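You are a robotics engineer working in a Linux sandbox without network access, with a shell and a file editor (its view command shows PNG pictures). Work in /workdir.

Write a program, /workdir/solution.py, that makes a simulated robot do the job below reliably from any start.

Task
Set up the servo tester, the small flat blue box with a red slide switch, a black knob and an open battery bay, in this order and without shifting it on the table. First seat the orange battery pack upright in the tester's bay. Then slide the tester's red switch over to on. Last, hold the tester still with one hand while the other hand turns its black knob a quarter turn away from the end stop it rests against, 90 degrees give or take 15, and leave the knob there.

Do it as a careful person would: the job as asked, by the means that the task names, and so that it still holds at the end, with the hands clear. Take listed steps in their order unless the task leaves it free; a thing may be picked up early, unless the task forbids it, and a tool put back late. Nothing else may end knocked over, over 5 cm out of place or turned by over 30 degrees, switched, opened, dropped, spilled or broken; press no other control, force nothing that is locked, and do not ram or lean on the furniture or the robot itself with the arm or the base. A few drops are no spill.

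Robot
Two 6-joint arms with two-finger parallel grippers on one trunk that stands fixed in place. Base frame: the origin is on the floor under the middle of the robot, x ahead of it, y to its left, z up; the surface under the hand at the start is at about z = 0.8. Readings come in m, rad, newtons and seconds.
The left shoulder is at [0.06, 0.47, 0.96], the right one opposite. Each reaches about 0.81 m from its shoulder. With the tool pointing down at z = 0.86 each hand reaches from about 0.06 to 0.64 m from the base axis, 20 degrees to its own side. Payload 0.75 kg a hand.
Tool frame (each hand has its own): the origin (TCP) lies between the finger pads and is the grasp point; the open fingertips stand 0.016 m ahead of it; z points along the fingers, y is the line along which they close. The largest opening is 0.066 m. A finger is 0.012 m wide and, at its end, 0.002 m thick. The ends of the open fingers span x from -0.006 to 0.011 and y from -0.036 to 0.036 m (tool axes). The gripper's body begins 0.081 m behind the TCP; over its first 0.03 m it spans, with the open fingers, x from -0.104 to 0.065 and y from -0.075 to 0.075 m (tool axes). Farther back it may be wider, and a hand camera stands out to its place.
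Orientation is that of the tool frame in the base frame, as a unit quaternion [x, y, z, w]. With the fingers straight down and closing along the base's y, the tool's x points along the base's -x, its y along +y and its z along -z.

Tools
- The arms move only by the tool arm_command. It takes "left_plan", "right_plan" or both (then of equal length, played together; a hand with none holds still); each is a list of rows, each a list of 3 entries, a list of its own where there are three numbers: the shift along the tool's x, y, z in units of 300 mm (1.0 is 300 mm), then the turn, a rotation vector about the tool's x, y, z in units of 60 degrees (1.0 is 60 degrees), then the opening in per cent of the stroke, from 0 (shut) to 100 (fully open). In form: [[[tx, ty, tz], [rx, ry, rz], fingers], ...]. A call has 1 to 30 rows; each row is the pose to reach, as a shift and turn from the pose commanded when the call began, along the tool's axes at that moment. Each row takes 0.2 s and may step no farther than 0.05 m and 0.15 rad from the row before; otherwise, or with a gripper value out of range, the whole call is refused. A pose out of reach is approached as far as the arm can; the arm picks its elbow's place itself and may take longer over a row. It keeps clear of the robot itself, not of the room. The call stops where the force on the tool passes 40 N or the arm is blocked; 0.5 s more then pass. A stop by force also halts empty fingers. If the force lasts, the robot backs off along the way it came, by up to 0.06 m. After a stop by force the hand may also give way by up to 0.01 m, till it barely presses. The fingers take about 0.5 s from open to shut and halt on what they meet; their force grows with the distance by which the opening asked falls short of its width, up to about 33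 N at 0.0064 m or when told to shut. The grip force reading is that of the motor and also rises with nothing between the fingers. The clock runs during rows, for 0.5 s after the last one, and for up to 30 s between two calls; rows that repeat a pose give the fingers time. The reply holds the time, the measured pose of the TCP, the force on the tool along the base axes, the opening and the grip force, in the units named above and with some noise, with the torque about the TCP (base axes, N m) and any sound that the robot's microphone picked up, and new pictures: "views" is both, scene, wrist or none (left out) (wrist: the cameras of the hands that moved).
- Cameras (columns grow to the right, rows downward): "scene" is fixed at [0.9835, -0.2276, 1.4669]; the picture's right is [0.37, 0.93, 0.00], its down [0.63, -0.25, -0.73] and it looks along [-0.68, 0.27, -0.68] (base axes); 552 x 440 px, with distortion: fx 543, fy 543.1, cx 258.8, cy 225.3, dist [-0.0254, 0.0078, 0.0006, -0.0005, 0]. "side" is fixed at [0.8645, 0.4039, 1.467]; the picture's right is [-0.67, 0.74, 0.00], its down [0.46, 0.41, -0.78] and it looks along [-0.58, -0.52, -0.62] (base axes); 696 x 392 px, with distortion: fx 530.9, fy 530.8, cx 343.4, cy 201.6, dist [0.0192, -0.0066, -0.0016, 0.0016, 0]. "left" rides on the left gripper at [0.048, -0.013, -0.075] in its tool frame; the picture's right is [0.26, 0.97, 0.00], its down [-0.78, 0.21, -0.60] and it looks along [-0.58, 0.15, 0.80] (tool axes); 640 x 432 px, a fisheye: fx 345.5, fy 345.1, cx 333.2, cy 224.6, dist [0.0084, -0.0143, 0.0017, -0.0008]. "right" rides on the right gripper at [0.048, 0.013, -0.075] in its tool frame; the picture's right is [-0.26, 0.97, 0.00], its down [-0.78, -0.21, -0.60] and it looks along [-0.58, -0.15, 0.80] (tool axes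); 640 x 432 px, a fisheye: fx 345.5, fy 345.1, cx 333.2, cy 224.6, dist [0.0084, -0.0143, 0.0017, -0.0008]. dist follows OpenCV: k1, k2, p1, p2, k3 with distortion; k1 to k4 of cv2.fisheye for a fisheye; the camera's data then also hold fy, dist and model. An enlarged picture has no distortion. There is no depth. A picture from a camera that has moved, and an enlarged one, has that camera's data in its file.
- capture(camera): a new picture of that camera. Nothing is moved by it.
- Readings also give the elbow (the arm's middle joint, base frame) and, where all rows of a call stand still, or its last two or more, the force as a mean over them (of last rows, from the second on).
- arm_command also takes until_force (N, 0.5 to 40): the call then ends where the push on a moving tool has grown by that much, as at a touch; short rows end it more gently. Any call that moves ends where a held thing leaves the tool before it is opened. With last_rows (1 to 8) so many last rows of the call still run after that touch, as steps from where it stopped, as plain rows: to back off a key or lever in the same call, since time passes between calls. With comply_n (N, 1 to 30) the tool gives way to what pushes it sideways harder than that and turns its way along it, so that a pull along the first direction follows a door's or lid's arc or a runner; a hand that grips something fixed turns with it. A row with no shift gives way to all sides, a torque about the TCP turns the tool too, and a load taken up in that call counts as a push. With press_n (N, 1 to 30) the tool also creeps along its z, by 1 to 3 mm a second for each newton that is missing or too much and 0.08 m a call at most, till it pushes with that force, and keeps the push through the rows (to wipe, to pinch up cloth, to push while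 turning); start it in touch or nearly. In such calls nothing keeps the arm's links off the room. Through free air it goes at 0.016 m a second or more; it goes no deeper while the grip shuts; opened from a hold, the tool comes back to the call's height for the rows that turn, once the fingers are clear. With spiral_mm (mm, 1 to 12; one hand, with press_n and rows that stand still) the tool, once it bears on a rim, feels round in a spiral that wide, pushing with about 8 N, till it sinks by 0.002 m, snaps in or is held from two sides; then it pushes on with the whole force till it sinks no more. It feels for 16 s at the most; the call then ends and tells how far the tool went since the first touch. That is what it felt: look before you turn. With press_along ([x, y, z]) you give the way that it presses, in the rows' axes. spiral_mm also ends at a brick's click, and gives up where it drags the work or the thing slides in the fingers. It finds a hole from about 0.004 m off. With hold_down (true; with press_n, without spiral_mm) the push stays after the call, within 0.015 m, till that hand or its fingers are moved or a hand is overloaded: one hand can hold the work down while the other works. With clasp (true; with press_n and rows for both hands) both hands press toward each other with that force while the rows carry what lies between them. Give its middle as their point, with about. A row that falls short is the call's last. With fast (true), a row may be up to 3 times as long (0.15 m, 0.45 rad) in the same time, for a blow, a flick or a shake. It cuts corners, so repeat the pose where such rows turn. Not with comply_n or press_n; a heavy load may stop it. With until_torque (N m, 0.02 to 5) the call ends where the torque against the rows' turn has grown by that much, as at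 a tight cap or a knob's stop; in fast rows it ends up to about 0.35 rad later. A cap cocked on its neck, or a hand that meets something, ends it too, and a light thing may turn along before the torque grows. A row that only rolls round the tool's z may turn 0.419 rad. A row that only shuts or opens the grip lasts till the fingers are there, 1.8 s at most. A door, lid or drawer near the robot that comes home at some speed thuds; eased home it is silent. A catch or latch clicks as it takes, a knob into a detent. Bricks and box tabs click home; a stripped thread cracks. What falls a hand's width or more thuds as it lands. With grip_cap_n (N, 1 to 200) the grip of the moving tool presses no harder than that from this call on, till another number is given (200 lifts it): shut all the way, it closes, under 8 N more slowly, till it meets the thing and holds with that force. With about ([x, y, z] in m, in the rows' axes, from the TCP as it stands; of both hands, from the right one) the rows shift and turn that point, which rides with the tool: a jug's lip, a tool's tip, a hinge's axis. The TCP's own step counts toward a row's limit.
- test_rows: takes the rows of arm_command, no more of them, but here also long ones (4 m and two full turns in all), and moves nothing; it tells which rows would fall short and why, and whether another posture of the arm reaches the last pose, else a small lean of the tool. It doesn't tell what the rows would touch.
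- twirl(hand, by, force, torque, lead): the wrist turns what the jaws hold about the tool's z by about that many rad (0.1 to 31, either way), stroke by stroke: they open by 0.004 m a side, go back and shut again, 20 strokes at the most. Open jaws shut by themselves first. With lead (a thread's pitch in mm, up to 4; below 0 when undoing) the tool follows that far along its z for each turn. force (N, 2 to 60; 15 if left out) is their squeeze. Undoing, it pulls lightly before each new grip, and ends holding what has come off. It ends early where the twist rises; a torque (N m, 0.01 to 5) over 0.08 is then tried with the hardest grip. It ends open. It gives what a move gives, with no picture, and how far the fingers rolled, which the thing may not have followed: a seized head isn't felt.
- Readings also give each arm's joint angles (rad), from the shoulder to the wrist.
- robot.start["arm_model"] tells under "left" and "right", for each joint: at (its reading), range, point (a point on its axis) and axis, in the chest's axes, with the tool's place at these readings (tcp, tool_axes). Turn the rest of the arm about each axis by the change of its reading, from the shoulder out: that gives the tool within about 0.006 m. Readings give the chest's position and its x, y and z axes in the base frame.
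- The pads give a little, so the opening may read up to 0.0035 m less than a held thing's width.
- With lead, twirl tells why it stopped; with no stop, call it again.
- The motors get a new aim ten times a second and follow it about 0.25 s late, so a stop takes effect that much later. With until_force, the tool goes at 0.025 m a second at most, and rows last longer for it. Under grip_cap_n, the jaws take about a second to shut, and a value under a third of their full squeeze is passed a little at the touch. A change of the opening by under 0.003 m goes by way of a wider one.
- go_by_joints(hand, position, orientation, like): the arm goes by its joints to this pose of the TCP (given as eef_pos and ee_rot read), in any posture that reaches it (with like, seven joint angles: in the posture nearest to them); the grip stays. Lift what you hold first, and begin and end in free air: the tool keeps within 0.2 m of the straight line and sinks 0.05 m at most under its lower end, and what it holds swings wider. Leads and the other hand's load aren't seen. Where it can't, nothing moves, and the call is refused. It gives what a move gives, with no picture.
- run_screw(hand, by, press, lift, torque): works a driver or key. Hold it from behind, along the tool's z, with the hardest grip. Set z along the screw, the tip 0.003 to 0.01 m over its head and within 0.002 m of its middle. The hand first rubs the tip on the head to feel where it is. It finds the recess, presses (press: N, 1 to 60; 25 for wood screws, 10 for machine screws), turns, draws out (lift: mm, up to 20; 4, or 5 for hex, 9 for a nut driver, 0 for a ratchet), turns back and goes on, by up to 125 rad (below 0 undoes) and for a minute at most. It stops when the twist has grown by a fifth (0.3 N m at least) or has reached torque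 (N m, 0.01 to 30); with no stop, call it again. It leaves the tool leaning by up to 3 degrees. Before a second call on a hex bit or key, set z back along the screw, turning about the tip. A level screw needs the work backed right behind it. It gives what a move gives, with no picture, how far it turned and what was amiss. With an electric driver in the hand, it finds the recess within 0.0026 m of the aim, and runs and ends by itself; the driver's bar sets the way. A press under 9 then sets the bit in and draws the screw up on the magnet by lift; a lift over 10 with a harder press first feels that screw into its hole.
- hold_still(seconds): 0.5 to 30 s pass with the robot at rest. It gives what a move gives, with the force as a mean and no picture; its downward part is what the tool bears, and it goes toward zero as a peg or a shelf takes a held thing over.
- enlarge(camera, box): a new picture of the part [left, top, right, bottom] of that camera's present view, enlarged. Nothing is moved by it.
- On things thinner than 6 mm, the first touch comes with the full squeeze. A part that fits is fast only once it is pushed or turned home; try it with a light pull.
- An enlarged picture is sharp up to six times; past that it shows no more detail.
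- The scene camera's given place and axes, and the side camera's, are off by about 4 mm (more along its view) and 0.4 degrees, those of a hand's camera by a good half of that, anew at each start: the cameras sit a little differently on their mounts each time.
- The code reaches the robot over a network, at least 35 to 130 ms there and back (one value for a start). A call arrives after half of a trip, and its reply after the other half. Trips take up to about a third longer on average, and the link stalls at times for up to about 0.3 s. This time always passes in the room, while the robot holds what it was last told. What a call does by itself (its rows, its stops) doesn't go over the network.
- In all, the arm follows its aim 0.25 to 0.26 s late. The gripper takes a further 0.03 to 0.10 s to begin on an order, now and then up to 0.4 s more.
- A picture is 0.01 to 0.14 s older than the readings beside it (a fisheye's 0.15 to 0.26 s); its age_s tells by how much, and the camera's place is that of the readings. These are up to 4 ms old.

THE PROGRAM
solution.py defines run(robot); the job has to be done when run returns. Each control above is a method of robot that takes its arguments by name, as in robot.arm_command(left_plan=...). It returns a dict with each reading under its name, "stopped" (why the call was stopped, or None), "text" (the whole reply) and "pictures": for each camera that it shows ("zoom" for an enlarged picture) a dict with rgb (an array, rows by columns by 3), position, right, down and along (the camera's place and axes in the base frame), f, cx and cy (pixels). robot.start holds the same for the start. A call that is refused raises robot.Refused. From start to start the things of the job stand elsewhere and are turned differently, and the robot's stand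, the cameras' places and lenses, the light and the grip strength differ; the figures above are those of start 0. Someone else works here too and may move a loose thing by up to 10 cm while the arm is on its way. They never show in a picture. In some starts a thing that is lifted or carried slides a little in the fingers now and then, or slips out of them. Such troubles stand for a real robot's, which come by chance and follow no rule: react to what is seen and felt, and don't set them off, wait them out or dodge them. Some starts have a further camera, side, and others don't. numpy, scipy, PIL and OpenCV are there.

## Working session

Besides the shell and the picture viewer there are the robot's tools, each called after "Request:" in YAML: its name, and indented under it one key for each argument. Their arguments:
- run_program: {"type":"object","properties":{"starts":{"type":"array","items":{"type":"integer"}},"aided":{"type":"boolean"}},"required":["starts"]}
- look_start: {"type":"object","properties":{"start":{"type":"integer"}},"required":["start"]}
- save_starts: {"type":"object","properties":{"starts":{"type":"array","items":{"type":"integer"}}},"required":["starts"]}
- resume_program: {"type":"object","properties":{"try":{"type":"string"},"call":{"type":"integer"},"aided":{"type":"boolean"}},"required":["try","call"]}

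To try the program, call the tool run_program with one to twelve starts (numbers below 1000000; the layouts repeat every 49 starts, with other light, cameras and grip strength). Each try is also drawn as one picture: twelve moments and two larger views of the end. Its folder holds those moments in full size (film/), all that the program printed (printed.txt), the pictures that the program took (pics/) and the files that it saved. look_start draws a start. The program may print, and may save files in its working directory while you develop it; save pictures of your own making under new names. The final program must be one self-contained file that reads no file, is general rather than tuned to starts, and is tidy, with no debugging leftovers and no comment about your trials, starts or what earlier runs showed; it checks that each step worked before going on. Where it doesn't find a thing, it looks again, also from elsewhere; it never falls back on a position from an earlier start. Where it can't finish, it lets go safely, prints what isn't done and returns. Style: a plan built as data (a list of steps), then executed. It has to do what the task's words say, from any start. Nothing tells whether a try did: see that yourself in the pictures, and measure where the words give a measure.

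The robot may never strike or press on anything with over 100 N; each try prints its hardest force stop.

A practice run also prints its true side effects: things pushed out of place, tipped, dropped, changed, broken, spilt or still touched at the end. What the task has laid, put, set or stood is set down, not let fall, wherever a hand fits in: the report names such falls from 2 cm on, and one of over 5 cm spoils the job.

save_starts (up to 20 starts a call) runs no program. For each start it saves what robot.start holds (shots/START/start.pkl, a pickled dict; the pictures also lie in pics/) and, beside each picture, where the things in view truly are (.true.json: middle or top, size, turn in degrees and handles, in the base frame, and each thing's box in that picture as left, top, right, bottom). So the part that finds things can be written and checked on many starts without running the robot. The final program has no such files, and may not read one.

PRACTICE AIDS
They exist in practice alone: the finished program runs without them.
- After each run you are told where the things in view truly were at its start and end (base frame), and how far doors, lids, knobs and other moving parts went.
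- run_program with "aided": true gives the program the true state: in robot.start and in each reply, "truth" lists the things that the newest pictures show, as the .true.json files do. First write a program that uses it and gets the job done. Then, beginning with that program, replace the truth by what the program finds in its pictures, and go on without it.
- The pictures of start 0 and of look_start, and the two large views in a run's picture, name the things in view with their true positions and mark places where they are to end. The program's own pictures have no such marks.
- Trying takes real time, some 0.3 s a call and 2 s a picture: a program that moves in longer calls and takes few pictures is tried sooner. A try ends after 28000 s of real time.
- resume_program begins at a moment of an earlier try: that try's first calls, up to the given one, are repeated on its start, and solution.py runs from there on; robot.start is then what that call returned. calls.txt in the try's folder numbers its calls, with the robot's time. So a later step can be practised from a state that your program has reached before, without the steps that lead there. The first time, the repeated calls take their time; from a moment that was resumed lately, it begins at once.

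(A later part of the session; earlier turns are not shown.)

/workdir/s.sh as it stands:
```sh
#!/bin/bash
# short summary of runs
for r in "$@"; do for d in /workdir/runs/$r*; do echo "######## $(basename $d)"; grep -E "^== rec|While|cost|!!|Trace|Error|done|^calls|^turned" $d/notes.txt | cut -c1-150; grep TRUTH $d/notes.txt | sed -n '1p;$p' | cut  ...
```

Request:
run_program:
  starts: [51,103,153,205,257,308,359,410,460,510,560,610]
  aided: true

```text
start 51: the program ran to its end; ended at 222 s after 118 calls; force stops 2, the hardest at 40 N; side effects: none; picture: runs/023_start51/film.png
truly, at the start (base frame, m): battery pack middle [0.394, 0.136, 0.836], turned 98.0 degrees; servo tester bay top [0.488, -0.179, 0.822], turned 95.0 degrees; servo tester switch middle [0.534, -0.183, 0.825], slid to 0.0 (shut 0.0, open 0.012); servo tester middle [0.506, -0.139, 0.822], turned 95.0 degrees; servo tester knob middle [0.521, -0.103, 0.826], turned to -70.0 degrees (shut -70.0, open 70.0); servo extension lead middle [0.643, -0.094, 0.823]
truly, at the end (base frame, m): battery pack middle [0.485, -0.179, 0.858], turned 96.0 degrees; servo tester bay top [0.486, -0.178, 0.822], turned 95.0 degrees; servo tester switch middle [0.532, -0.17, 0.825], slid to 0.012 (shut 0.0, open 0.012); servo tester middle [0.505, -0.139, 0.822], turned 95.0 degrees; servo tester knob middle [0.52, -0.103, 0.826], turned to 23.2 degrees (shut -70.0, open 70.0); extension lead plug middle [0.487, -0.14, 0.825], turned 95.0 degrees
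truly, parts that move: servo tester switch slides from 0 (shut) to 12 (open) mm: 0 at the start, 0 to 12 on the way, 12 at the end; servo tester knob turns from -70 (shut) to 70 (open) degrees: -70 at the start, -70 to 23.2 on the way, 23.2 at the end; servo tester bay contact slides from 0 (shut) to 2 (open) mm: -0 at the start, -0 to -0 on the way, -0 at the end; port aileron turns from -18 (shut) to 18 (open) degrees: 0 at the start, 0 to 0 on the way, 0 at the end; second folding propeller half turns from 0 (shut) to 85 (open) degrees: -0 at the start, -0 to -0 on the way, -0 at the end; throttle knob turns from -60 (shut) to 60 (open) degrees: -60 at the start, -60 to -60 on the way, -60 at the end; thrust stand arming switch slides from 0 (shut) to 12 (open) mm: 0 at the start, 0 to 0 on the way, 0 at the end
All steps are done.
calls 118 pictures 44 clock 222.1

start 103: the program ran to its end; ended at 242 s after 133 calls; force stops 0; side effects: none; picture: runs/023_start103/film.png
truly, at the start (base frame, m): battery pack middle [0.481, 0.264, 0.836], turned -61.0 degrees; servo tester bay top [0.426, 0.029, 0.822], turned 8.0 degrees; servo tester switch middle [0.425, -0.018, 0.825], slid to 0.0 (shut 0.0, open 0.012); servo tester middle [0.467, 0.013, 0.822], turned 8.0 degrees; servo tester knob middle [0.503, 0.0, 0.826], turned to -70.0 degrees (shut -70.0, open 70.0); extension lead plug middle [0.464, 0.031, 0.825], turned 8.0 degrees
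truly, at the end (base frame, m): battery pack middle [0.426, 0.03, 0.858], turned -171.0 degrees; servo tester bay top [0.426, 0.029, 0.822], turned 9.0 degrees; servo tester switch middle [0.436, -0.015, 0.825], slid to 0.012 (shut 0.0, open 0.012); servo tester middle [0.466, 0.013, 0.822], turned 9.0 degrees; servo tester knob middle [0.503, 0.001, 0.826], turned to 23.0 degrees (shut -70.0, open 70.0); extension lead plug middle [0.464, 0.031, 0.825], turned 9.0 degrees
truly, parts that move: servo tester switch slides from 0 (shut) to 12 (open) mm: 0 at the start, 0 to 12 on the way, 12 at the end; servo tester knob turns from -70 (shut) to 70 (open) degrees: -70 at the start, -70 to 23 on the way, 23 at the end; servo tester bay contact slides from 0 (shut) to 2 (open) mm: -0 at the start, -0 to 2.1 on the way, 2 at the end; throttle knob turns from -60 (shut) to 60 (open) degrees: -60 at the start, -60 to -60 on the way, -60 at the end; thrust stand arming switch slides from 0 (shut) to 12 (open) mm: 0 at the start, 0 to 0 on the way, 0 at the end
While trying to seat the battery pack in the bay: the battery pack has slipped out of the fingers.
All steps are done.
calls 133 pictures 54 clock 242.0

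start 153: the program ran to its end; ended at 179 s after 98 calls; force stops 0; side effects: none; picture: runs/023_start153/film.png
truly, at the start (base frame, m): battery pack middle [0.445, 0.236, 0.836], turned 107.0 degrees; servo tester bay top [0.427, 0.066, 0.822], turned -87.0 degrees; servo tester switch middle [0.381, 0.072, 0.825], slid to 0.0 (shut 0.0, open 0.012); servo tester middle [0.407, 0.027, 0.822], turned -87.0 degrees; servo tester knob middle [0.391, -0.008, 0.826], turned to -70.0 degrees (shut -70.0, open 70.0); extension lead plug middle [0.425, 0.028, 0.825], turned -87.0 degrees; servo extension lead middle [0.651, 0.057, 0.805]
truly, at the end (base frame, m): battery pack middle [0.427, 0.066, 0.858], turned 92.0 degrees; servo tester bay top [0.427, 0.066, 0.822], turned -87.0 degrees; servo tester switch middle [0.381, 0.06, 0.825], slid to 0.012 (shut 0.0, open 0.012); servo tester middle [0.407, 0.027, 0.822], turned -87.0 degrees; servo tester knob middle [0.391, -0.007, 0.826], turned to 20.9 degrees (shut -70.0, open 70.0); extension lead plug middle [0.425, 0.028, 0.825], turned -87.0 degrees; hex driver middle [0.653, -0.58, 0.804], turned 164.0 degrees
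truly, parts that move: servo tester switch slides from 0 (shut) to 12 (open) mm: 0 at the start, 0 to 12 on the way, 12 at the end; servo tester knob turns from -70 (shut) to 70 (open) degrees: -70 at the start, -70 to 20.9 on the way, 20.9 at the end; servo tester bay contact slides from 0 (shut) to 2 (open) mm: -0 at the start, -0 to 2.1 on the way, 2 at the end; throttle knob turns from -60 (shut) to 60 (open) degrees: -60 at the start, -60 to -60 on the way, -60 at the end; thrust stand arming switch slides from 0 (shut) to 12 (open) mm: 0 at the start, 0 to 0 on the way, 0 at the end
All steps are done.
calls 98 pictures 39 clock 179.2

start 205: the program ran to its end; ended at 191 s after 100 calls; force stops 0; side effects: none; picture: runs/023_start205/film.png
truly, at the start (base frame, m): battery pack middle [0.346, 0.279, 0.836], turned 162.0 degrees; servo tester bay top [0.495, -0.053, 0.822], turned -75.0 degrees; servo tester switch middle [0.448, -0.057, 0.825], slid to 0.0 (shut 0.0, open 0.012); servo tester middle [0.483, -0.095, 0.822], turned -75.0 degrees; servo tester knob middle [0.474, -0.133, 0.826], turned to -70.0 degrees (shut -70.0, open 70.0)
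truly, at the end (base frame, m): battery pack middle [0.498, -0.055, 0.858], turned -77.0 degrees; servo tester bay top [0.496, -0.054, 0.822], turned -77.0 degrees; servo tester switch middle [0.452, -0.068, 0.825], slid to 0.012 (shut 0.0, open 0.012); servo tester middle [0.483, -0.096, 0.822], turned -77.0 degrees; servo tester knob middle [0.473, -0.133, 0.826], turned to 19.8 degrees (shut -70.0, open 70.0); extension lead plug middle [0.5, -0.092, 0.825], turned -77.0 degrees; hex driver middle [0.653, -0.58, 0.804], turned 164.0 degrees
truly, parts that move: servo tester switch slides from 0 (shut) to 12 (open) mm: 0 at the start, 0 to 12 on the way, 12 at the end; servo tester knob turns from -70 (shut) to 70 (open) degrees: -70 at the start, -70 to 19.8 on the way, 19.8 at the end; servo tester bay contact slides from 0 (shut) to 2 (open) mm: -0 at the start, -0 to 2.1 on the way, 2 at the end; throttle knob turns from -60 (shut) to 60 (open) degrees: -60 at the start, -60 to -60 on the way, -60 at the end; thrust stand arming switch slides from 0 (shut) to 12 (open) mm: 0 at the start, 0 to 0 on the way, 0 at the end
All steps are done.
calls 100 pictures 38 clock 190.4

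start 257: the program ran to its end; ended at 170 s after 98 calls; force stops 0; side effects: none; picture: runs/023_start257/film.png
truly, at the start (base frame, m): battery pack middle [0.391, 0.304, 0.836], turned -125.0 degrees; servo tester bay top [0.446, 0.08, 0.822], turned -167.0 degrees; servo tester switch middle [0.443, 0.127, 0.825], slid to 0.0 (shut 0.0, open 0.012); servo tester middle [0.404, 0.093, 0.822], turned -167.0 degrees; servo tester knob middle [0.367, 0.103, 0.826], turned to -70.0 degrees (shut -70.0, open 70.0); extension lead plug middle [0.408, 0.075, 0.825], turned -167.0 degrees; servo extension lead middle [0.641, 0.056, 0.806]
truly, at the end (base frame, m): battery pack middle [0.447, 0.079, 0.858], turned -166.0 degrees; servo tester bay top [0.446, 0.08, 0.822], turned -167.0 degrees; servo tester switch middle [0.432, 0.124, 0.825], slid to 0.012 (shut 0.0, open 0.012); servo tester middle [0.404, 0.093, 0.822], turned -167.0 degrees; servo tester knob middle [0.367, 0.103, 0.826], turned to 20.3 degrees (shut -70.0, open 70.0); extension lead plug middle [0.408, 0.075, 0.825], turned -167.0 degrees; hex driver middle [0.654, -0.58, 0.804], turned 164.0 degrees
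truly, parts that move: servo tester switch slides from 0 (shut) to 12 (open) mm: 0 at the start, 0 to 12 on the way, 12 at the end; servo tester knob turns from -70 (shut) to 70 (open) degrees: -70 at the start, -70 to 20.3 on the way, 20.3 at the end; servo tester bay contact slides from 0 (shut) to 2 (open) mm: -0 at the start, -0 to -0 on the way, -0 at the end; throttle knob turns from -60 (shut) to 60 (open) degrees: -60 at the start, -60 to -60 on the way, -60 at the end; thrust stand arming switch slides from 0 (shut) to 12 (open) mm: 0 at the start, 0 to 0 on the way, 0 at the end
All steps are done.
calls 98 pictures 41 clock 170.1

start 308: the program ran to its end; ended at 200 s after 107 calls; force stops 0; side effects: none; picture: runs/023_start308/film.png
truly, at the start (base frame, m): battery pack middle [0.517, 0.262, 0.836], turned 24.0 degrees; servo tester bay top [0.553, 0.077, 0.822], turned -65.0 degrees; servo tester switch middle [0.508, 0.065, 0.825], slid to 0.0 (shut 0.0, open 0.012); servo tester middle [0.549, 0.033, 0.822], turned -65.0 degrees; servo tester knob middle [0.547, -0.006, 0.826], turned to -70.0 degrees (shut -70.0, open 70.0); extension lead plug middle [0.565, 0.04, 0.825], turned -65.0 degrees
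truly, at the end (base frame, m): battery pack middle [0.552, 0.078, 0.858], turned -65.0 degrees; servo tester bay top [0.552, 0.078, 0.822], turned -65.0 degrees; servo tester switch middle [0.512, 0.055, 0.825], slid to 0.012 (shut 0.0, open 0.012); servo tester middle [0.548, 0.034, 0.822], turned -65.0 degrees; servo tester knob middle [0.546, -0.004, 0.826], turned to 20.8 degrees (shut -70.0, open 70.0); extension lead plug middle [0.564, 0.042, 0.825], turned -65.0 degrees
truly, parts that move: servo tester switch slides from 0 (shut) to 12 (open) mm: 0 at the start, 0 to 12 on the way, 12 at the end; servo tester knob turns from -70 (shut) to 70 (open) degrees: -70 at the start, -70 to 20.9 on the way, 20.8 at the end; servo tester bay contact slides from 0 (shut) to 2 (open) mm: -0 at the start, -0 to -0 on the way, -0 at the end; throttle knob turns from -60 (shut) to 60 (open) degrees: -60 at the start, -60 to -60 on the way, -60 at the end; thrust stand arming switch slides from 0 (shut) to 12 (open) mm: 0 at the start, 0 to 0 on the way, 0 at the end
All steps are done.
calls 107 pictures 42 clock 199.9

start 359: the program ran to its end; ended at 178 s after 97 calls; force stops 0; side effects: none; picture: runs/023_start359/film.png
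truly, at the start (base frame, m): battery pack middle [0.403, 0.155, 0.836], turned -50.0 degrees; servo tester bay top [0.448, -0.051, 0.822], turned -77.0 degrees; servo tester switch middle [0.402, -0.053, 0.825], slid to 0.0 (shut 0.0, open 0.012); servo tester middle [0.435, -0.093, 0.822], turned -77.0 degrees; servo tester knob middle [0.425, -0.13, 0.826], turned to -70.0 degrees (shut -70.0, open 70.0); extension lead plug middle [0.453, -0.089, 0.825], turned -77.0 degrees; servo extension lead middle [0.66, -0.015, 0.805]
truly, at the end (base frame, m): battery pack middle [0.446, -0.05, 0.858], turned -79.0 degrees; servo tester bay top [0.447, -0.051, 0.822], turned -79.0 degrees; servo tester switch middle [0.403, -0.064, 0.825], slid to 0.012 (shut 0.0, open 0.012); servo tester middle [0.433, -0.092, 0.822], turned -79.0 degrees; servo tester knob middle [0.422, -0.129, 0.826], turned to 19.8 degrees (shut -70.0, open 70.0); extension lead plug middle [0.451, -0.089, 0.825], turned -79.0 degrees
truly, parts that move: servo tester switch slides from 0 (shut) to 12 (open) mm: 0 at the start, 0 to 12 on the way, 12 at the end; servo tester knob turns from -70 (shut) to 70 (open) degrees: -70 at the start, -70 to 19.8 on the way, 19.8 at the end; servo tester bay contact slides from 0 (shut) to 2 (open) mm: -0 at the start, -0 to 2.1 on the way, 2 at the end; throttle knob turns from -60 (shut) to 60 (open) degrees: -60 at the start, -60 to -60 on the way, -60 at the end; thrust stand arming switch slides from 0 (shut) to 12 (open) mm: 0 at the start, 0 to 0 on the way, 0 at the end
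All steps are done.
calls 97 pictures 40 clock 177.4

start 410: the program ran to its end; ended at 191 s after 108 calls; force stops 0; side effects: none; picture: runs/023_start410/film.png
truly, at the start (base frame, m): battery pack middle [0.423, 0.004, 0.836], turned 122.0 degrees; servo tester bay top [0.508, 0.052, 0.822], turned -22.0 degrees; servo tester switch middle [0.483, 0.012, 0.825], slid to 0.0 (shut 0.0, open 0.012); servo tester middle [0.535, 0.017, 0.822], turned -22.0 degrees; servo tester knob middle [0.56, -0.012, 0.826], turned to -70.0 degrees (shut -70.0, open 70.0); banana plug middle [0.694, -0.121, 0.803], turned 107.0 degrees
truly, at the end (base frame, m): battery pack middle [0.506, 0.053, 0.858], turned 158.0 degrees; servo tester bay top [0.507, 0.052, 0.822], turned -21.0 degrees; servo tester switch middle [0.494, 0.007, 0.825], slid to 0.012 (shut 0.0, open 0.012); servo tester middle [0.535, 0.017, 0.822], turned -21.0 degrees; servo tester knob middle [0.56, -0.012, 0.826], turned to 20.3 degrees (shut -70.0, open 70.0); extension lead plug middle [0.541, 0.034, 0.825], turned -21.0 degrees
truly, parts that move: servo tester switch slides from 0 (shut) to 12 (open) mm: 0 at the start, 0 to 12 on the way, 12 at the end; servo tester knob turns from -70 (shut) to 70 (open) degrees: -70 at the start, -70 to 20.3 on the way, 20.3 at the end; servo tester bay contact slides from 0 (shut) to 2 (open) mm: -0 at the start, -0 to -0 on the way, -0 at the end; throttle knob turns from -60 (shut) to 60 (open) degrees: -60 at the start, -60 to -60 on the way, -60 at the end; thrust stand arming switch slides from 0 (shut) to 12 (open) mm: 0 at the start, 0 to 0 on the way, 0 at the end
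All steps are done.
calls 108 pictures 43 clock 190.9

start 460: the program ran to its end; ended at 182 s after 96 calls; force stops 0; side effects: none; picture: runs/023_start460/film.png
truly, at the start (base frame, m): battery pack middle [0.349, 0.08, 0.836], turned -84.0 degrees; servo tester bay top [0.478, -0.024, 0.822], turned 121.0 degrees; servo tester switch middle [0.521, -0.007, 0.825], slid to 0.0 (shut 0.0, open 0.012); servo tester middle [0.477, 0.02, 0.822], turned 121.0 degrees; servo tester knob middle [0.475, 0.058, 0.826], turned to -70.0 degrees (shut -70.0, open 70.0); extension lead plug middle [0.462, 0.011, 0.825], turned 121.0 degrees; servo extension lead middle [0.649, -0.017, 0.808]
truly, at the end (base frame, m): battery pack middle [0.48, -0.024, 0.858], turned -58.0 degrees; servo tester bay top [0.478, -0.024, 0.822], turned 121.0 degrees; servo tester switch middle [0.515, 0.004, 0.825], slid to 0.012 (shut 0.0, open 0.012); servo tester middle [0.477, 0.02, 0.822], turned 121.0 degrees; servo tester knob middle [0.475, 0.059, 0.826], turned to 21.4 degrees (shut -70.0, open 70.0); extension lead plug middle [0.461, 0.011, 0.825], turned 121.0 degrees
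truly, parts that move: servo tester switch slides from 0 (shut) to 12 (open) mm: 0 at the start, 0 to 12 on the way, 12 at the end; servo tester knob turns from -70 (shut) to 70 (open) degrees: -70 at the start, -70 to 21.4 on the way, 21.4 at the end; servo tester bay contact slides from 0 (shut) to 2 (open) mm: -0 at the start, -0 to 2.1 on the way, 2 at the end; throttle knob turns from -60 (shut) to 60 (open) degrees: -60 at the start, -60 to -60 on the way, -60 at the end; thrust stand arming switch slides from 0 (shut) to 12 (open) mm: 0 at the start, 0 to 0 on the way, 0 at the end
All steps are done.
calls 96 pictures 39 clock 181.9

start 510: the program ran to its end; ended at 331 s after 181 calls; force stops 0; side effects: none; picture: runs/023_start510/film.png
truly, at the start (base frame, m): battery pack middle [0.382, 0.054, 0.836], turned 158.0 degrees; servo tester bay top [0.571, -0.118, 0.822], turned -96.0 degrees; servo tester switch middle [0.526, -0.106, 0.825], slid to 0.0 (shut 0.0, open 0.012); servo tester middle [0.545, -0.154, 0.822], turned -96.0 degrees; servo tester knob middle [0.524, -0.186, 0.826], turned to -70.0 degrees (shut -70.0, open 70.0)
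truly, at the end (base frame, m): battery pack middle [0.569, -0.117, 0.858], turned 84.0 degrees; servo tester bay top [0.571, -0.118, 0.822], turned -95.0 degrees; servo tester switch middle [0.524, -0.118, 0.825], slid to 0.012 (shut 0.0, open 0.012); servo tester middle [0.545, -0.154, 0.822], turned -95.0 degrees; servo tester knob middle [0.524, -0.186, 0.826], turned to 19.3 degrees (shut -70.0, open 70.0); extension lead plug middle [0.563, -0.155, 0.825], turned -95.0 degrees
truly, parts that move: servo tester switch slides from 0 (shut) to 12 (open) mm: 0 at the start, 0 to 12 on the way, 12 at the end; servo tester knob turns from -70 (shut) to 70 (open) degrees: -70 at the start, -70 to 19.4 on the way, 19.3 at the end; servo tester bay contact slides from 0 (shut) to 2 (open) mm: -0 at the start, -0 to 2.1 on the way, 2 at the end; throttle knob turns from -60 (shut) to 60 (open) degrees: -60 at the start, -60 to -60 on the way, -60 at the end; thrust stand arming switch slides from 0 (shut) to 12 (open) mm: 0 at the start, 0 to 0 on the way, 0 at the end; port aileron turns from -18 (shut) to 18 (open) degrees: 0 at the start, 0 to 0 on the way, 0 at the end
While trying to seat the battery pack in the bay: the battery pack has slipped out of the fingers.
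While trying to seat the battery pack in the bay: the battery pack has slipped out of the fingers.
All steps are done.
calls 181 pictures 80 clock 330.3

start 560: the program ran to its end; ended at 209 s after 126 calls; force stops 0; side effects: none; picture: runs/023_start560/film.png
truly, at the start (base frame, m): battery pack middle [0.362, 0.072, 0.836], turned -50.0 degrees; servo tester bay top [0.548, 0.048, 0.822], turned -63.0 degrees; servo tester switch middle [0.503, 0.034, 0.825], slid to 0.0 (shut 0.0, open 0.012); servo tester middle [0.545, 0.004, 0.822], turned -63.0 degrees; servo tester knob middle [0.544, -0.035, 0.826], turned to -70.0 degrees (shut -70.0, open 70.0)
truly, at the end (base frame, m): battery pack middle [0.546, 0.047, 0.858], turned -64.0 degrees; servo tester bay top [0.546, 0.049, 0.822], turned -63.0 degrees; servo tester switch middle [0.507, 0.024, 0.825], slid to 0.012 (shut 0.0, open 0.012); servo tester middle [0.544, 0.005, 0.822], turned -63.0 degrees; servo tester knob middle [0.544, -0.034, 0.826], turned to 20.4 degrees (shut -70.0, open 70.0)
truly, parts that move: servo tester switch slides from 0 (shut) to 12 (open) mm: 0 at the start, 0 to 12 on the way, 12 at the end; servo tester knob turns from -70 (shut) to 70 (open) degrees: -70 at the start, -70 to 20.4 on the way, 20.4 at the end; servo tester bay contact slides from 0 (shut) to 2 (open) mm: -0 at the start, -0 to -0 on the way, -0 at the end; throttle knob turns from -60 (shut) to 60 (open) degrees: -60 at the start, -60 to -60 on the way, -60 at the end; thrust stand arming switch slides from 0 (shut) to 12 (open) mm: 0 at the start, 0 to 0 on the way, 0 at the end
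While trying to seat the battery pack in the bay: the battery pack does not go down.
All steps are done.
calls 126 pictures 56 clock 209.1

start 610: the program ran to its end; ended at 183 s after 103 calls; force stops 0; side effects: none; picture: runs/023_start610/film.png
truly, at the start (base frame, m): battery pack middle [0.577, 0.19, 0.836], turned -16.0 degrees; servo tester bay top [0.466, 0.118, 0.822], turned -34.0 degrees; servo tester switch middle [0.433, 0.084, 0.825], slid to 0.0 (shut 0.0, open 0.012); servo tester middle [0.485, 0.078, 0.822], turned -34.0 degrees; servo tester knob middle [0.503, 0.044, 0.826], turned to -70.0 degrees (shut -70.0, open 70.0)
truly, at the end (base frame, m): battery pack middle [0.465, 0.117, 0.858], turned -35.0 degrees; servo tester bay top [0.465, 0.117, 0.822], turned -34.0 degrees; servo tester switch middle [0.443, 0.077, 0.825], slid to 0.012 (shut 0.0, open 0.012); servo tester middle [0.485, 0.078, 0.822], turned -34.0 degrees; servo tester knob middle [0.503, 0.044, 0.826], turned to 22.2 degrees (shut -70.0, open 70.0); extension lead plug middle [0.495, 0.093, 0.825], turned -34.0 degrees
truly, parts that move: servo tester switch slides from 0 (shut) to 12 (open) mm: 0 at the start, 0 to 12 on the way, 12 at the end; servo tester knob turns from -70 (shut) to 70 (open) degrees: -70 at the start, -70 to 22.2 on the way, 22.2 at the end; servo tester bay contact slides from 0 (shut) to 2 (open) mm: -0 at the start, -0 to 2.1 on the way, 2 at the end; throttle knob turns from -60 (shut) to 60 (open) degrees: -60 at the start, -60 to -60 on the way, -60 at the end; thrust stand arming switch slides from 0 (shut) to 12 (open) mm: 0 at the start, 0 to 0 on the way, 0 at the end
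All steps are done.
calls 103 pictures 42 clock 182.6
```

```bash
cd /workdir; ./s.sh 023
```

```text
######## 023_start103
carry cost 0.3 l tilt18 bank  0 bend1.47 lift0.62 > l tilt18 bank -0 bend0.95 lift0.87 width 0.03400000000000001 seat
   !! left stopped in row 12 (left hand): the held thing left the tool; the commanded pose is now the measured one []
While trying to seat the battery pack in the bay: the battery pack has slipped out of the fingers.
== recover
carry cost 0.3 l tilt18 bank  0 bend1.48 lift0.62 > l tilt18 bank -0 bend0.95 lift0.88 width 0.03400000000000001 seat
slide cost 0.1 r tilt16 bank -4 bend1.06 lift0.91 0 z [ 0.17  0.21 -0.96] tips [[-61.0, -19.0, 24.0], [-61.0, -19.0, 24.0]] room 15
turn cost 2.2 r tilt40 bank  0 bend0.74 lift1.16 -45 hold l tilt30 bank-19 bend0.98 lift0.99 [43. 34. 23.]
turned 44.69925415617228 holder [2.3 1.9 1.9 | -0.1 0.4 -0.4]
turned 93.40764424266008 holder [2.4 1.5 1.8 | -0.0 0.4 -0.3]
All steps are done.
calls 133 pictures 54 clock 242.0
 ry pack ([0.481, 0.264, 0.836], -61.0, 0);  switch 0.0;  tester ([0.467, 0.013, 0.822], 8.0, 0); er knob -70.0
 ry pack ([0.426, 0.03, 0.858], -171.0, 0);  switch 0.012;  tester ([0.466, 0.013, 0.822], 9.0, 0); er knob 23.0
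######## 023_start153
carry cost 0.2 l tilt12 bank  0 bend1.54 lift0.57 > l tilt12 bank -0 bend1.00 lift0.84 width 0.022000000000000006 seat
slide cost 0.1 l tilt12 bank -3 bend1.38 lift0.73 0 z [ 0.11  0.18 -0.98] tips [[-61.0, -20.0, 24.0], [-61.0, -20.0, 24.0]] room 15
turn cost 1.2 r tilt24 bank  0 bend1.01 lift0.95 -90 hold l tilt40 bank-24 bend1.70 lift0.66 [-54. -17.  24.]
turned 89.0877793362943 holder [1.5 0.8 1.3 | -0.2 0.2 -0.6]
All steps are done.
calls 98 pictures 39 clock 179.2
 ry pack ([0.445, 0.236, 0.836], 107.0, 0);  switch 0.0;  tester ([0.407, 0.027, 0.822], -87.0, 0); er knob -70.0
 ry pack ([0.427, 0.066, 0.858], 92.0, 0);  switch 0.012;  tester ([0.407, 0.027, 0.822], -87.0, 0); er knob 20.9
######## 023_start205
carry cost 1.9 l tilt42 bank -0 bend1.29 lift0.83 > l tilt42 bank -0 bend0.80 lift1.04 width 0.022 seat
slide cost 0.1 r tilt12 bank  3 bend0.89 lift0.99 0 z [-0.09  0.19 -0.98] tips [[-64.0, -20.0, 24.0], [-64.0, -20.0, 24.0]] room 11
turn cost 1.2 r tilt 9 bank  8 bend1.00 lift0.93 -90 hold l tilt40 bank-24 bend1.05 lift0.99 [-54. -16.  24.]
turned 90.0041593548479 holder [2.1 1.0 1.2 | -0.3 0.4 -1.2]
All steps are done.
calls 100 pictures 38 clock 190.4
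 ry pack ([0.346, 0.279, 0.836], 162.0, 0);  switch 0.0;  tester ([0.483, -0.095, 0.822], -75.0, 0); er knob -70.0
 ry pack ([0.498, -0.055, 0.858], -77.0, 0);  switch 0.012;  tester ([0.483, -0.096, 0.822], -77.0, 0); er knob 19.8
######## 023_start257
carry cost 0.1 l tilt 6 bank  0 bend1.85 lift0.37 > l tilt 6 bank  0 bend0.90 lift0.89 width 0.034 seat
slide cost 0.1 l tilt 8 bank  2 bend1.15 lift0.85 0 z [-0.05  0.13 -0.99] tips [[-63.0, -21.0, 23.0], [-63.0, -21.0, 23.0]] room 10
turn cost 1.6 l tilt24 bank  0 bend1.65 lift0.61 -90 hold r tilt48 bank 29 bend1.32 lift0.90 [40. 36. 25.]
turned 90.62655224557233 holder [3.2 -0.7 0.7 | -0.1 0.1 0.5]
All steps are done.
calls 98 pictures 41 clock 170.1
 ry pack ([0.391, 0.304, 0.836], -125.0, 0);  switch 0.0;  tester ([0.404, 0.093, 0.822], -167.0, 0); er knob -70.0
 ry pack ([0.447, 0.079, 0.858], -166.0, 0);  switch 0.012;  tester ([0.404, 0.093, 0.822], -167.0, 0); er knob 20.3
######## 023_start308
carry cost 0.9 l tilt30 bank  0 bend1.47 lift0.66 > l tilt30 bank -0 bend0.87 lift0.95 width 0.022 seat
slide cost 0.1 l tilt20 bank  5 bend1.05 lift0.92 0 z [ 0.29  0.18 -0.94] tips [[-61.0, -21.0, 25.0], [-61.0, -21.0, 25.0]] room 14
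turn cost 2.1 r tilt40 bank  0 bend0.83 lift1.10 -45 hold l tilt40 bank-13 bend1.29 lift0.86 [-54. -26.  24.]
turned 46.418547807912766 holder [3.0 -0.2 1.3 | 0.1 0.3 -0.2]
turned 90.46382132279021 holder [3.2 -0.2 1.2 | 0.1 0.3 -0.1]
All steps are done.
calls 107 pictures 42 clock 199.9
 ry pack ([0.517, 0.262, 0.836], 24.0, 0);  switch 0.0;  tester ([0.549, 0.033, 0.822], -65.0, 0); er knob -70.0
 ry pack ([0.552, 0.078, 0.858], -65.0, 0);  switch 0.012;  tester ([0.548, 0.034, 0.822], -65.0, 0); er knob 20.8
######## 023_start359
carry cost 2.2 l tilt30 bank -0 bend1.80 lift0.47 > l tilt30 bank  0 bend0.69 lift1.05 width 0.022000000000000002 seat
slide cost 0.1 r tilt 8 bank  2 bend0.98 lift0.94 0 z [-0.05  0.13 -0.99] tips [[-63.0, -21.0, 23.0], [-63.0, -21.0, 23.0]] room 9
turn cost 1.2 r tilt24 bank  0 bend1.22 lift0.84 -90 hold l tilt40 bank-24 bend1.18 lift0.92 [-54. -25.  24.]
turned 92.11224489516988 holder [3.6 1.2 1.3 | 0.1 0.5 -0.6]
All steps are done.
calls 97 pictures 40 clock 177.4
 ry pack ([0.403, 0.155, 0.836], -50.0, 0);  switch 0.0;  tester ([0.435, -0.093, 0.822], -77.0, 0); er knob -70.0
 ry pack ([0.446, -0.05, 0.858], -79.0, 0);  switch 0.012;  tester ([0.433, -0.092, 0.822], -79.0, 0); er knob 19.8
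######## 023_start410
carry cost 0.6 l tilt24 bank -0 bend1.09 lift0.86 > l tilt24 bank  0 bend0.87 lift0.93 width 0.022000000000000006 seat
slide cost 0.3 r tilt28 bank  0 bend0.88 lift1.03 0 z [ 0.15  0.44 -0.88] tips [[-60.0, -18.0, 25.0], [-60.0, -18.0, 25.0]] room 18
turn cost 3.3 r tilt40 bank  0 bend0.78 lift1.13 -45 hold l tilt48 bank-47 bend0.69 lift1.22 [53. 38. 23.]
turned 44.02821113048234 holder [1.9 3.9 0.8 | -0.5 0.3 -0.8]
turned 90.34790109068507 holder [2.2 4.2 0.4 | -0.6 0.4 -0.7]
All steps are done.
calls 108 pictures 43 clock 190.9
 ry pack ([0.423, 0.004, 0.836], 122.0, 0);  switch 0.0;  tester ([0.535, 0.017, 0.822], -22.0, 0); er knob -70.0
 ry pack ([0.506, 0.053, 0.858], 158.0, 0);  switch 0.012;  tester ([0.535, 0.017, 0.822], -21.0, 0); er knob 20.3
######## 023_start460
carry cost 1.1 l tilt30 bank -0 bend1.66 lift0.55 > l tilt30 bank -0 bend0.81 lift0.99 width 0.022000000000000002 seat
slide cost 1.6 r tilt56 bank 53 bend0.84 lift1.18 0 z [ 0.73 -0.4  -0.56] tips [[-58.0, -29.0, 26.0], [-58.0, -29.0, 26.0]] room 14
turn cost 1.7 l tilt32 bank  0 bend1.26 lift0.85 -90 hold r tilt48 bank 29 bend0.87 lift1.12 [-56. -35.  25.]
turned 90.96461526474731 holder [1.4 -0.6 0.8 | -0.0 0.4 -0.1]
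All steps are done.
calls 96 pictures 39 clock 181.9
 ry pack ([0.349, 0.08, 0.836], -84.0, 0);  switch 0.0;  tester ([0.477, 0.02, 0.822], 121.0, 0); er knob -70.0
 ry pack ([0.48, -0.024, 0.858], -58.0, 0);  switch 0.012;  tester ([0.477, 0.02, 0.822], 121.0, 0); er knob 21.4
######## 023_start51
carry cost 2.4 r tilt48 bank  0 bend0.69 lift1.17 > r tilt48 bank -0 bend1.37 lift0.77 width 0.022000000000000002 seat
   !! right stopped in row 5 (right hand): the force on the tool passed its limit at 40 N (the readings are from after the stop); the commanded pose i
   !! right stopped in row 3 (right hand): the force on the tool passed its limit at 40 N (the readings are from after the stop); the commanded pose i
slide cost 0.4 r tilt 4 bank  1 bend0.96 lift0.96 0.066 z [ 0.01 -0.07 -1.  ] tips [[-127.0, -19.0, 22.0], [-62.0, -26.0, 23.0]] room 9
turn cost 3.9 l tilt52 bank  8 bend0.61 lift1.27 -30 hold r tilt10 bank  0 bend0.86 lift1.01 [-56. -42.  21.]
turned 30.379826116317176 holder [0.9 -0.9 0.8 | 0.2 0.0 0.1]
turned 60.32902528658116 holder [1.2 -0.8 0.8 | 0.1 0.0 0.1]
turned 92.05160465039158 holder [1.3 -0.4 0.7 | 0.1 0.1 0.0]
All steps are done.
calls 118 pictures 44 clock 222.1
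 ry pack ([0.394, 0.136, 0.836], 98.0, 0);  switch 0.0;  tester ([0.506, -0.139, 0.822], 95.0, 0); er knob -70.0
 ry pack ([0.485, -0.179, 0.858], 96.0, 0);  switch 0.012;  tester ([0.505, -0.139, 0.822], 95.0, 0); er knob 23.2
######## 023_start510
carry cost 1.1 r tilt30 bank  0 bend1.06 lift0.89 > r tilt30 bank  0 bend0.80 lift0.99 width 0.03400000000000001 seat
   !! right stopped in row 11 (right hand): the held thing left the tool; the commanded pose is now the measured one []
While trying to seat the battery pack in the bay: the battery pack has slipped out of the fingers.
== recover
carry cost 1.1 r tilt30 bank  0 bend1.04 lift0.90 > r tilt30 bank  0 bend0.81 lift0.99 width 0.03400000000000001 seat
   !! right stopped in row 12 (right hand): the held thing left the tool; the commanded pose is now the measured one []
While trying to seat the battery pack in the bay: the battery pack has slipped out of the fingers.
== recover
carry cost 4.0 l tilt 0 bank -0 bend1.22 lift0.85 > l tilt 0 bank -0 bend0.89 lift1.02 width 0.03400000000000001 [0.36 0.  ]
carry cost 1.9 r tilt36 bank -0 bend0.91 lift1.08 > r tilt54 bank -0 bend1.18 lift0.91 width 0.034000000000000016 seat
slide cost 0.2 r tilt20 bank  0 bend0.92 lift0.99 0 z [-0.16  0.3  -0.94] tips [[-65.0, -19.0, 25.0], [-65.0, -19.0, 25.0]] room 15
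turn cost 1.8 r tilt 4 bank  0 bend0.96 lift0.95 -90 hold l tilt54 bank 16 bend0.75 lift1.21 [-56. -37.  25.]
turned 89.33527788283146 holder [2.2 -1.3 -1.5 | 0.5 0.3 0.1]
All steps are done.
calls 181 pictures 80 clock 330.3
 ry pack ([0.382, 0.054, 0.836], 158.0, 0);  switch 0.0;  tester ([0.545, -0.154, 0.822], -96.0, 0); er knob -70.0
 ry pack ([0.569, -0.117, 0.858], 84.0, 0);  switch 0.012;  tester ([0.545, -0.154, 0.822], -95.0, 0); er knob 19.3
######## 023_start560
carry cost 2.0 l tilt30 bank -0 bend1.63 lift0.57 > l tilt30 bank -0 bend0.69 lift1.05 width 0.022000000000000002 seat
While trying to seat the battery pack in the bay: the battery pack does not go down.
== recover
carry cost 1.7 l tilt30 bank  0 bend0.60 lift1.04 > l tilt30 bank  0 bend0.68 lift1.06 width 0.022000000000000002 seat
slide cost 0.2 l tilt24 bank  0 bend1.03 lift0.94 0 z [ 0.36  0.18 -0.91] tips [[-60.0, -21.0, 25.0], [-60.0, -21.0, 25.0]] room 16
turn cost 2.1 r tilt32 bank  0 bend0.81 lift1.08 -45 hold l tilt40 bank-13 bend1.20 lift0.91 [-54. -19.  24.]
turned 46.20497541851825 holder [2.5 0.7 1.2 | 0.2 0.4 0.4]
turned 91.09489377772807 holder [3.0 0.4 1.0 | 0.3 0.5 0.4]
All steps are done.
calls 126 pictures 56 clock 209.1
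 ry pack ([0.362, 0.072, 0.836], -50.0, 0);  switch 0.0;  tester ([0.545, 0.004, 0.822], -63.0, 0); er knob -70.0
 ry pack ([0.546, 0.047, 0.858], -64.0, 0);  switch 0.012;  tester ([0.544, 0.005, 0.822], -63.0, 0); er knob 20.4
######## 023_start610
carry cost 0.2 l tilt18 bank -0 bend0.97 lift0.91 > l tilt18 bank -0 bend1.25 lift0.71 width 0.022 seat
slide cost 0.2 l tilt16 bank  8 bend1.33 lift0.76 0 z [ 0.26  0.1  -0.96] tips [[-61.0, -23.0, 24.0], [-61.0, -23.0, 24.0]] room 13
turn cost 2.5 r tilt40 bank  0 bend0.78 lift1.13 -45 hold l tilt40 bank-24 bend0.82 lift1.11 [61. 36. 24.]
turned 45.05439570621657 holder [2.8 0.8 2.6 | 0.1 0.5 -0.2]
turned 92.07944176556572 holder [2.9 0.7 2.5 | 0.0 0.6 -0.2]
All steps are done.
calls 103 pictures 42 clock 182.6
 ry pack ([0.577, 0.19, 0.836], -16.0, 0);  switch 0.0;  tester ([0.485, 0.078, 0.822], -34.0, 0); er knob -70.0
 ry pack ([0.465, 0.117, 0.858], -35.0, 0);  switch 0.012;  tester ([0.485, 0.078, 0.822], -34.0, 0); er knob 22.2
```

```bash
cd /workdir; sed -n 1,75p runs/023_start560/notes.txt | cut -c1-230
```

```text
== find the tester and the battery pack
     3.8 l n 9 way +-+--+ miss [ 3 -2  2  0 -1  7] mm [-0.   1.2 -0.2] terms [[1, 2], [26, 19], [8, 7], [0, 3], [0, 3], [6, 2]]
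     8.2 r n12 way --+--- miss [ 3 -5  7 -3 -3  3] mm [-1.4 -0.2 -0.8] terms [[1, 2], [24, 18], [10, 6], [-2, 2], [-1, 3], [2, 3]]
tester in scene 0.72 [555.0 0.5 800.0 | -0.0 0.0 -63.3]
tester in side 0.74 [548.7 -2.5 800.0 | 0.0 0.0 -63.2]
inspect [[266, 350], [278, 356]] [0.0 -0.0 -0.0 | -0.0 0.0 0.0]
seated? [[0, 48], [0, 48]] [0.0 0.0 -0.0 | -0.0 -0.0 -0.0]
controls 0.0 [160.  160.5]
pack in scene 0.69 [369.1 66.9 836.0 | 0.0 -0.0 131.9]
   TRUTH ry pack ([0.362, 0.072, 0.836], -50.0, 0);  switch 0.0;  tester ([0.545, 0.004, 0.822], -63.0, 0); er knob -70.0
== seat the battery pack in the bay
carry cost 2.0 l tilt30 bank -0 bend1.63 lift0.57 > l tilt30 bank -0 bend0.69 lift1.05 width 0.022000000000000002 seat
    15.6 l n19 way -++--+ miss [ 0  0 -7  2  4 -7] mm [ 0.8 -0.6  2.5] terms [[1, 2], [26, 19], [3, 7], [2, 3], [3, 3], [0, 2]]
sight left ['0.66', '0.66'] [217 308] [ 7.6 -2.  -1.4  1.4  1.  -1.9] surprise 4 sd [0.6 0.4 0.5] pack [-0.0 -0.0 0.0 | 0.0 0.0 0.0]
    20.0 l n15 way --++-- miss [ 2 -4  3 -4 -2  5] mm [0.1 0.7 1. ] terms [[1, 2], [24, 18], [5, 7], [0, 3], [1, 3], [4, 3]]
sight left ['0.78', '0.78'] [76 78] [ 0.3  0.4 -0.1  0.   0.2  0.1] surprise 1 sd [0.6 1.  0.7] pack [0.1 0.8 -0.0 | -0.0 0.0 -1.6]
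    23.0 l n 8 way ++---+ miss [-2 -3 -1 -1 -1 -2] mm [-0.4 -1.   1.8] terms [[1, 2], [22, 19], [5, 7], [-1, 3], [1, 3], [2, 3]]
sight left ['0.80', '0.80'] [78 78] [-0.5  0.1 -0.4  0.1  0.3 -0. ] surprise 4 sd [0.5 0.7 0.4] pack [-0.3 -0.0 -0.0 | 0.0 -0.0 0.2]
    25.9 l n 7 way ++-+-- miss [ 0 -2  6 -1  2  4] mm [-1.2  1.9 -1.2] terms [[1, 2], [22, 19], [7, 7], [-2, 3], [2, 3], [5, 3]]
    27.6 l n 3 way 0+-+-- miss [ 1  2 -5 -5  0  4] mm [ 0.8 -1.4  0.6] terms [[1, 2], [22, 19], [6, 7], [-4, 3], [2, 3], [7, 3]]
    29.4 l n 3 way 0-++0- miss [ 0  1  2  7 -3 -5] mm [ 0.3  0.6 -0.8] terms [[1, 2], [22, 19], [6, 7], [-1, 3], [2, 3], [5, 3]]
sight left ['0.69', '0.69'] [68 78] [-0.2 -0.4  1.1 -0.2 -0.2 -0.1] surprise 6 sd [0.6 0.7 0.3] pack [0.1 -0.7 -0.0 | -0.0 0.0 0.9]
gripped 0.0212 0.022000000000000002 [-0.2 -0.6 -0.4 | 0.4 -0.2 1.0]
    36.9 l n24 way ++---+ miss [-2  7 -4  2  4 -3] mm [-1.  -0.9 -3.4] terms [[0, 2], [25, 19], [4, 6], [0, 3], [6, 3], [3, 3]]
track [[37, 62], [33, 50], [34, 59]] tester [[64, 103], [202, 260], [199, 225]] [2.6 -0.9 0.2 | -0.1 0.1 0.7] sd [0.2 0.2 0.4 0.3 0.4 0.6] view [ 0.9  0.9 -0.6  0.3 -0.2  0.1]
    39.2 l n 4 way ++---+ miss [-1 -3  2  7 -1 -4] mm [0.2 0.7 1. ] terms [[0, 2], [25, 19], [5, 6], [4, 3], [5, 3], [1, 4]]
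    41.4 l n 5 way 0++--+ miss [-1 -1 -6  7  8 -8] mm [0.1 0.4 1.8] terms [[0, 2], [24, 19], [2, 7], [7, 3], [8, 3], [-3, 4]]
    43.3 l n 3 way 00+--+ miss [-1  0 -4  1  4 -4] mm [-0.1 -0.4  1.2] terms [[0, 2], [24, 19], [1, 8], [7, 3], [10, 3], [-4, 4]]
track [[44, 63], [31, 47], [35, 53]] tester [[65, 105], [209, 271], [217, 249]] [-0.6 0.0 0.1 | 0.2 -0.2 0.6] sd [0.3 0.2 0.5 0.3 0.4 0.8] view [-0.3 -0.2  0.3 -0.2  0.1 -0.1]
off [-0.9 0.3 1.3 | 0.3 -0.2 0.7] [ -0.7   0.5 -34.7]
    46.8 l n 9 way +++--+ miss [  0 -10  -4  -6   0  -5] mm [ 0.5 -1.7  7.9] terms [[0, 2], [24, 19], [1, 8], [7, 3], [10, 3], [-4, 4]]
lowered [-5.5 -0.2 -5.9 | -0.1 -0.8 -0.3] [ 0.5 -1.7  7.9]
While trying to seat the battery pack in the bay: the battery pack does not go down.
   TRUTH ry pack ([0.548, 0.047, 0.888], -65.0, 0);  switch 0.0;  tester ([0.545, 0.004, 0.822], -63.0, 0); er knob -70.0
== recover
    52.2 l n17 way +-+--+ miss [  0  -2  11  -8 -11  10] mm [-0.8 -0.3 -1.9] terms [[0, 2], [24, 18], [8, 7], [0, 3], [1, 3], [4, 4]]
    55.7 l n12 way +-+++- miss [ -5   0  -1   5   1 -11] mm [-0.1 -0.4  0.2] terms [[-1, 2], [24, 18], [7, 7], [4, 3], [1, 3], [-5, 3]]
tester in scene 0.71 [550.5 -0.3 800.0 | 0.0 -0.0 -63.3]
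tester in side 0.74 [552.4 -1.8 800.0 | 0.0 0.0 -63.3]
inspect [[263, 350], [277, 356]] [0.0 -0.0 0.0 | 0.0 -0.0 0.0]
seated? [[0, 48], [0, 48]] [0.0 0.0 0.0 | -0.0 0.0 0.0]
controls 0.0 [160.4 160.8]
   TRUTH ry pack ([0.312, 0.365, 0.989], -22.0, 22);  switch 0.0;  tester ([0.545, 0.004, 0.822], -63.0, 0); er knob -70.0; contact -0.0
== seat the battery pack in the bay
carry cost 1.7 l tilt30 bank  0 bend0.60 lift1.04 > l tilt30 bank  0 bend0.68 lift1.06 width 0.022000000000000002 seat
    61.0 l n12 way -+---+ miss [ 5 -2  2 -3  5 11] mm [0.5 2.6 0. ] terms [[1, 3], [23, 19], [8, 7], [1, 3], [5, 3], [4, 3]]
sight left ['0.19', '0.19'] [ 69 344] [ 4.   0.1 -2.1  0.8  0.1 -1.7] surprise 2 sd [2.4 1.7 2.6] pack [-0.0 -0.0 0.0 | 0.0 0.0 0.0]
inspect [[263, 350], [278, 356]] [-0.0 -0.0 0.0 | 0.0 -0.0 0.0]
    64.5 l n10 way -+---+ miss [-2  4 -6  6  0 -6] mm [ 0.7 -0.8 -0.3] terms [[0, 2], [25, 18], [4, 7], [6, 3], [5, 3], [-1, 3]]
track [[53, 64], [36, 61], [34, 64]] tester [[63, 104], [178, 226], [170, 187]] [-3.6 -2.3 -4.3 | 0.4 1.1 -1.2] sd [0.3 0.2 0.8 0.3 0.3 0.6] view [ 3.5 -1.2  1.6  0.6  0.8 -0.2]
    67.0 l n 5 way -+-++- miss [-1 -3  2  2  0 -3] mm [-0.3 -0.1  1.4] terms [[0, 2], [24, 19], [5, 7], [7, 3], [5, 3], [-3, 3]]
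    69.2 l n 5 way 0++--+ miss [-1  0  4 -2 -4  4] mm [-0.7 -0.7 -1.4] terms [[0, 2], [24, 19], [7, 7], [6, 3], [3, 3], [-1, 2]]
    71.2 l n 3 way +0-++- miss [ 0  1 -1 -1 -3  2] mm [ 0.4 -0.7  0.1] terms [[0, 2], [24, 19], [6, 7], [6, 3], [2, 3], [0, 2]]
track [[46, 65], [32, 51], [34, 57]] tester [[71, 107], [205, 271], [216, 249]] [0.6 0.0 -0.7 | -0.1 0.1 -0.1] sd [0.3 0.2 0.6 0.3 0.4 0.6] view [ 0.1  0.2 -0.8  0.1 -0.   0. ]
off [-0.3 -0.1 -0.6 | -0.2 0.3 -0.1] [ -0.5  -0.2 -36.6]
    74.3 l n 7 way 0++--+ miss [ 1 -2  7 -1 -1  5] mm [-0.9  1.  -1.1] terms [[0, 2], [24, 19], [6, 7], [6, 3], [2, 3], [0, 2]]
lowered [1.6 -0.3 0.4 | 0.1 0.2 0.2] [-0.9  1.  -1.1]
    76.9 l n 7 way 0++--+ miss [ 1  3 -3 -4  3  3] mm [-0.1 -0.  -1.1] terms [[0, 2], [24, 19], [6, 7], [6, 3], [2, 3], [0, 2]]
lowered [0.5 -0.1 0.9 | 0.3 0.1 -0.0] [-0.1 -0.  -1.1]
   press left lead [-0. 24. 14.  8. 10. -0.] e [ -0. -15.  -7.  -4.  -9.  -0.] [-2.8, 2.6, 12.1]
pressed [0.1 0.6 -0.4 | 0.4 -0.1 -0.1]
    86.6 l n17 way +-+-++ miss [ 1  2 -2 -1  0  1] mm [ 0.6  0.1 -0.6] terms [[0, 2], [25, 19], [5, 7], [6, 3], [3, 3], [0, 2]]
    90.4 l n12 way +-+++- miss [  5   3  -4 -10   2   3] mm [ 0.5 -0.8  0.4] terms [[1, 2], [26, 19], [2, 7], [-3, 3], [5, 3], [3, 3]]
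inspect [[251, 340], [266, 346]] [0.0 0.0 0.0 | 0.0 -0.0 -0.0]
seated? [[42, 48], [39, 48]] [0.8 -1.2 0.1 | -0.6 0.3 -0.6]
controls 0.0 [160.4 160.9]
   TRUTH ry pack ([0.547, 0.046, 0.858], -65.0, 0);  switch 0.0;  tester ([0.545, 0.004, 0.822], -63.0, 0); er knob -70.0
== slide the switch to on
slide cost 0.2 l tilt24 bank  0 bend1.03 lift0.94 0 z [ 0.36  0.18 -0.91] tips [[-60.0, -21.0, 25.0], [-60.0, -21.0, 25.0]] room 16
    97.0 l n20 way -+++-- miss [-1 -1  2  1 -3 -4] mm [-0.5 -0.5 -0.2] terms [[1, 2], [26, 19], [4, 7], [-2, 3], [2, 3], [0, 3]]
sight left ['0.52', '0.52'] [123 216] [ 1.3 -0.6  0.   0.2  0.2 -0. ] surprise 2 sd [0.4 0.4 0.6] pack [0.0 0.0 0.0 | 0.0 0.0 -0.0]
   100.0 l n 8 way ++++-- miss [-1  3 -4  1  3  4] mm [-0.3 -0.7 -0.6] terms [[0, 2], [27, 19], [2, 7], [-1, 3], [5, 3], [2, 3]]
sight left ['0.55', '0.55'] [103 167] [-0.1 -0.2 -0.3 -0.1  0.1  0.1] surprise 1 sd [0.3 0.3 0.5] pack [0.0 0.0 0.0 | 0.0 0.0 -0.0]
   102.4 l n 5 way ++++-- miss [ 0 -3  3 -3 -1  3] mm [-0.5 -0.1  0.9] terms [[0, 2], [26, 19], [3, 7], [-3, 3], [4, 3], [4, 3]]
   104.5 l n 5 way 0+++-- miss [ 0 -1 -3 -5  4  5] mm [-0.2 -0.5  1.5] terms [[0, 2], [26, 19], [2, 7], [-5, 3], [6, 3], [6, 3]]
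```

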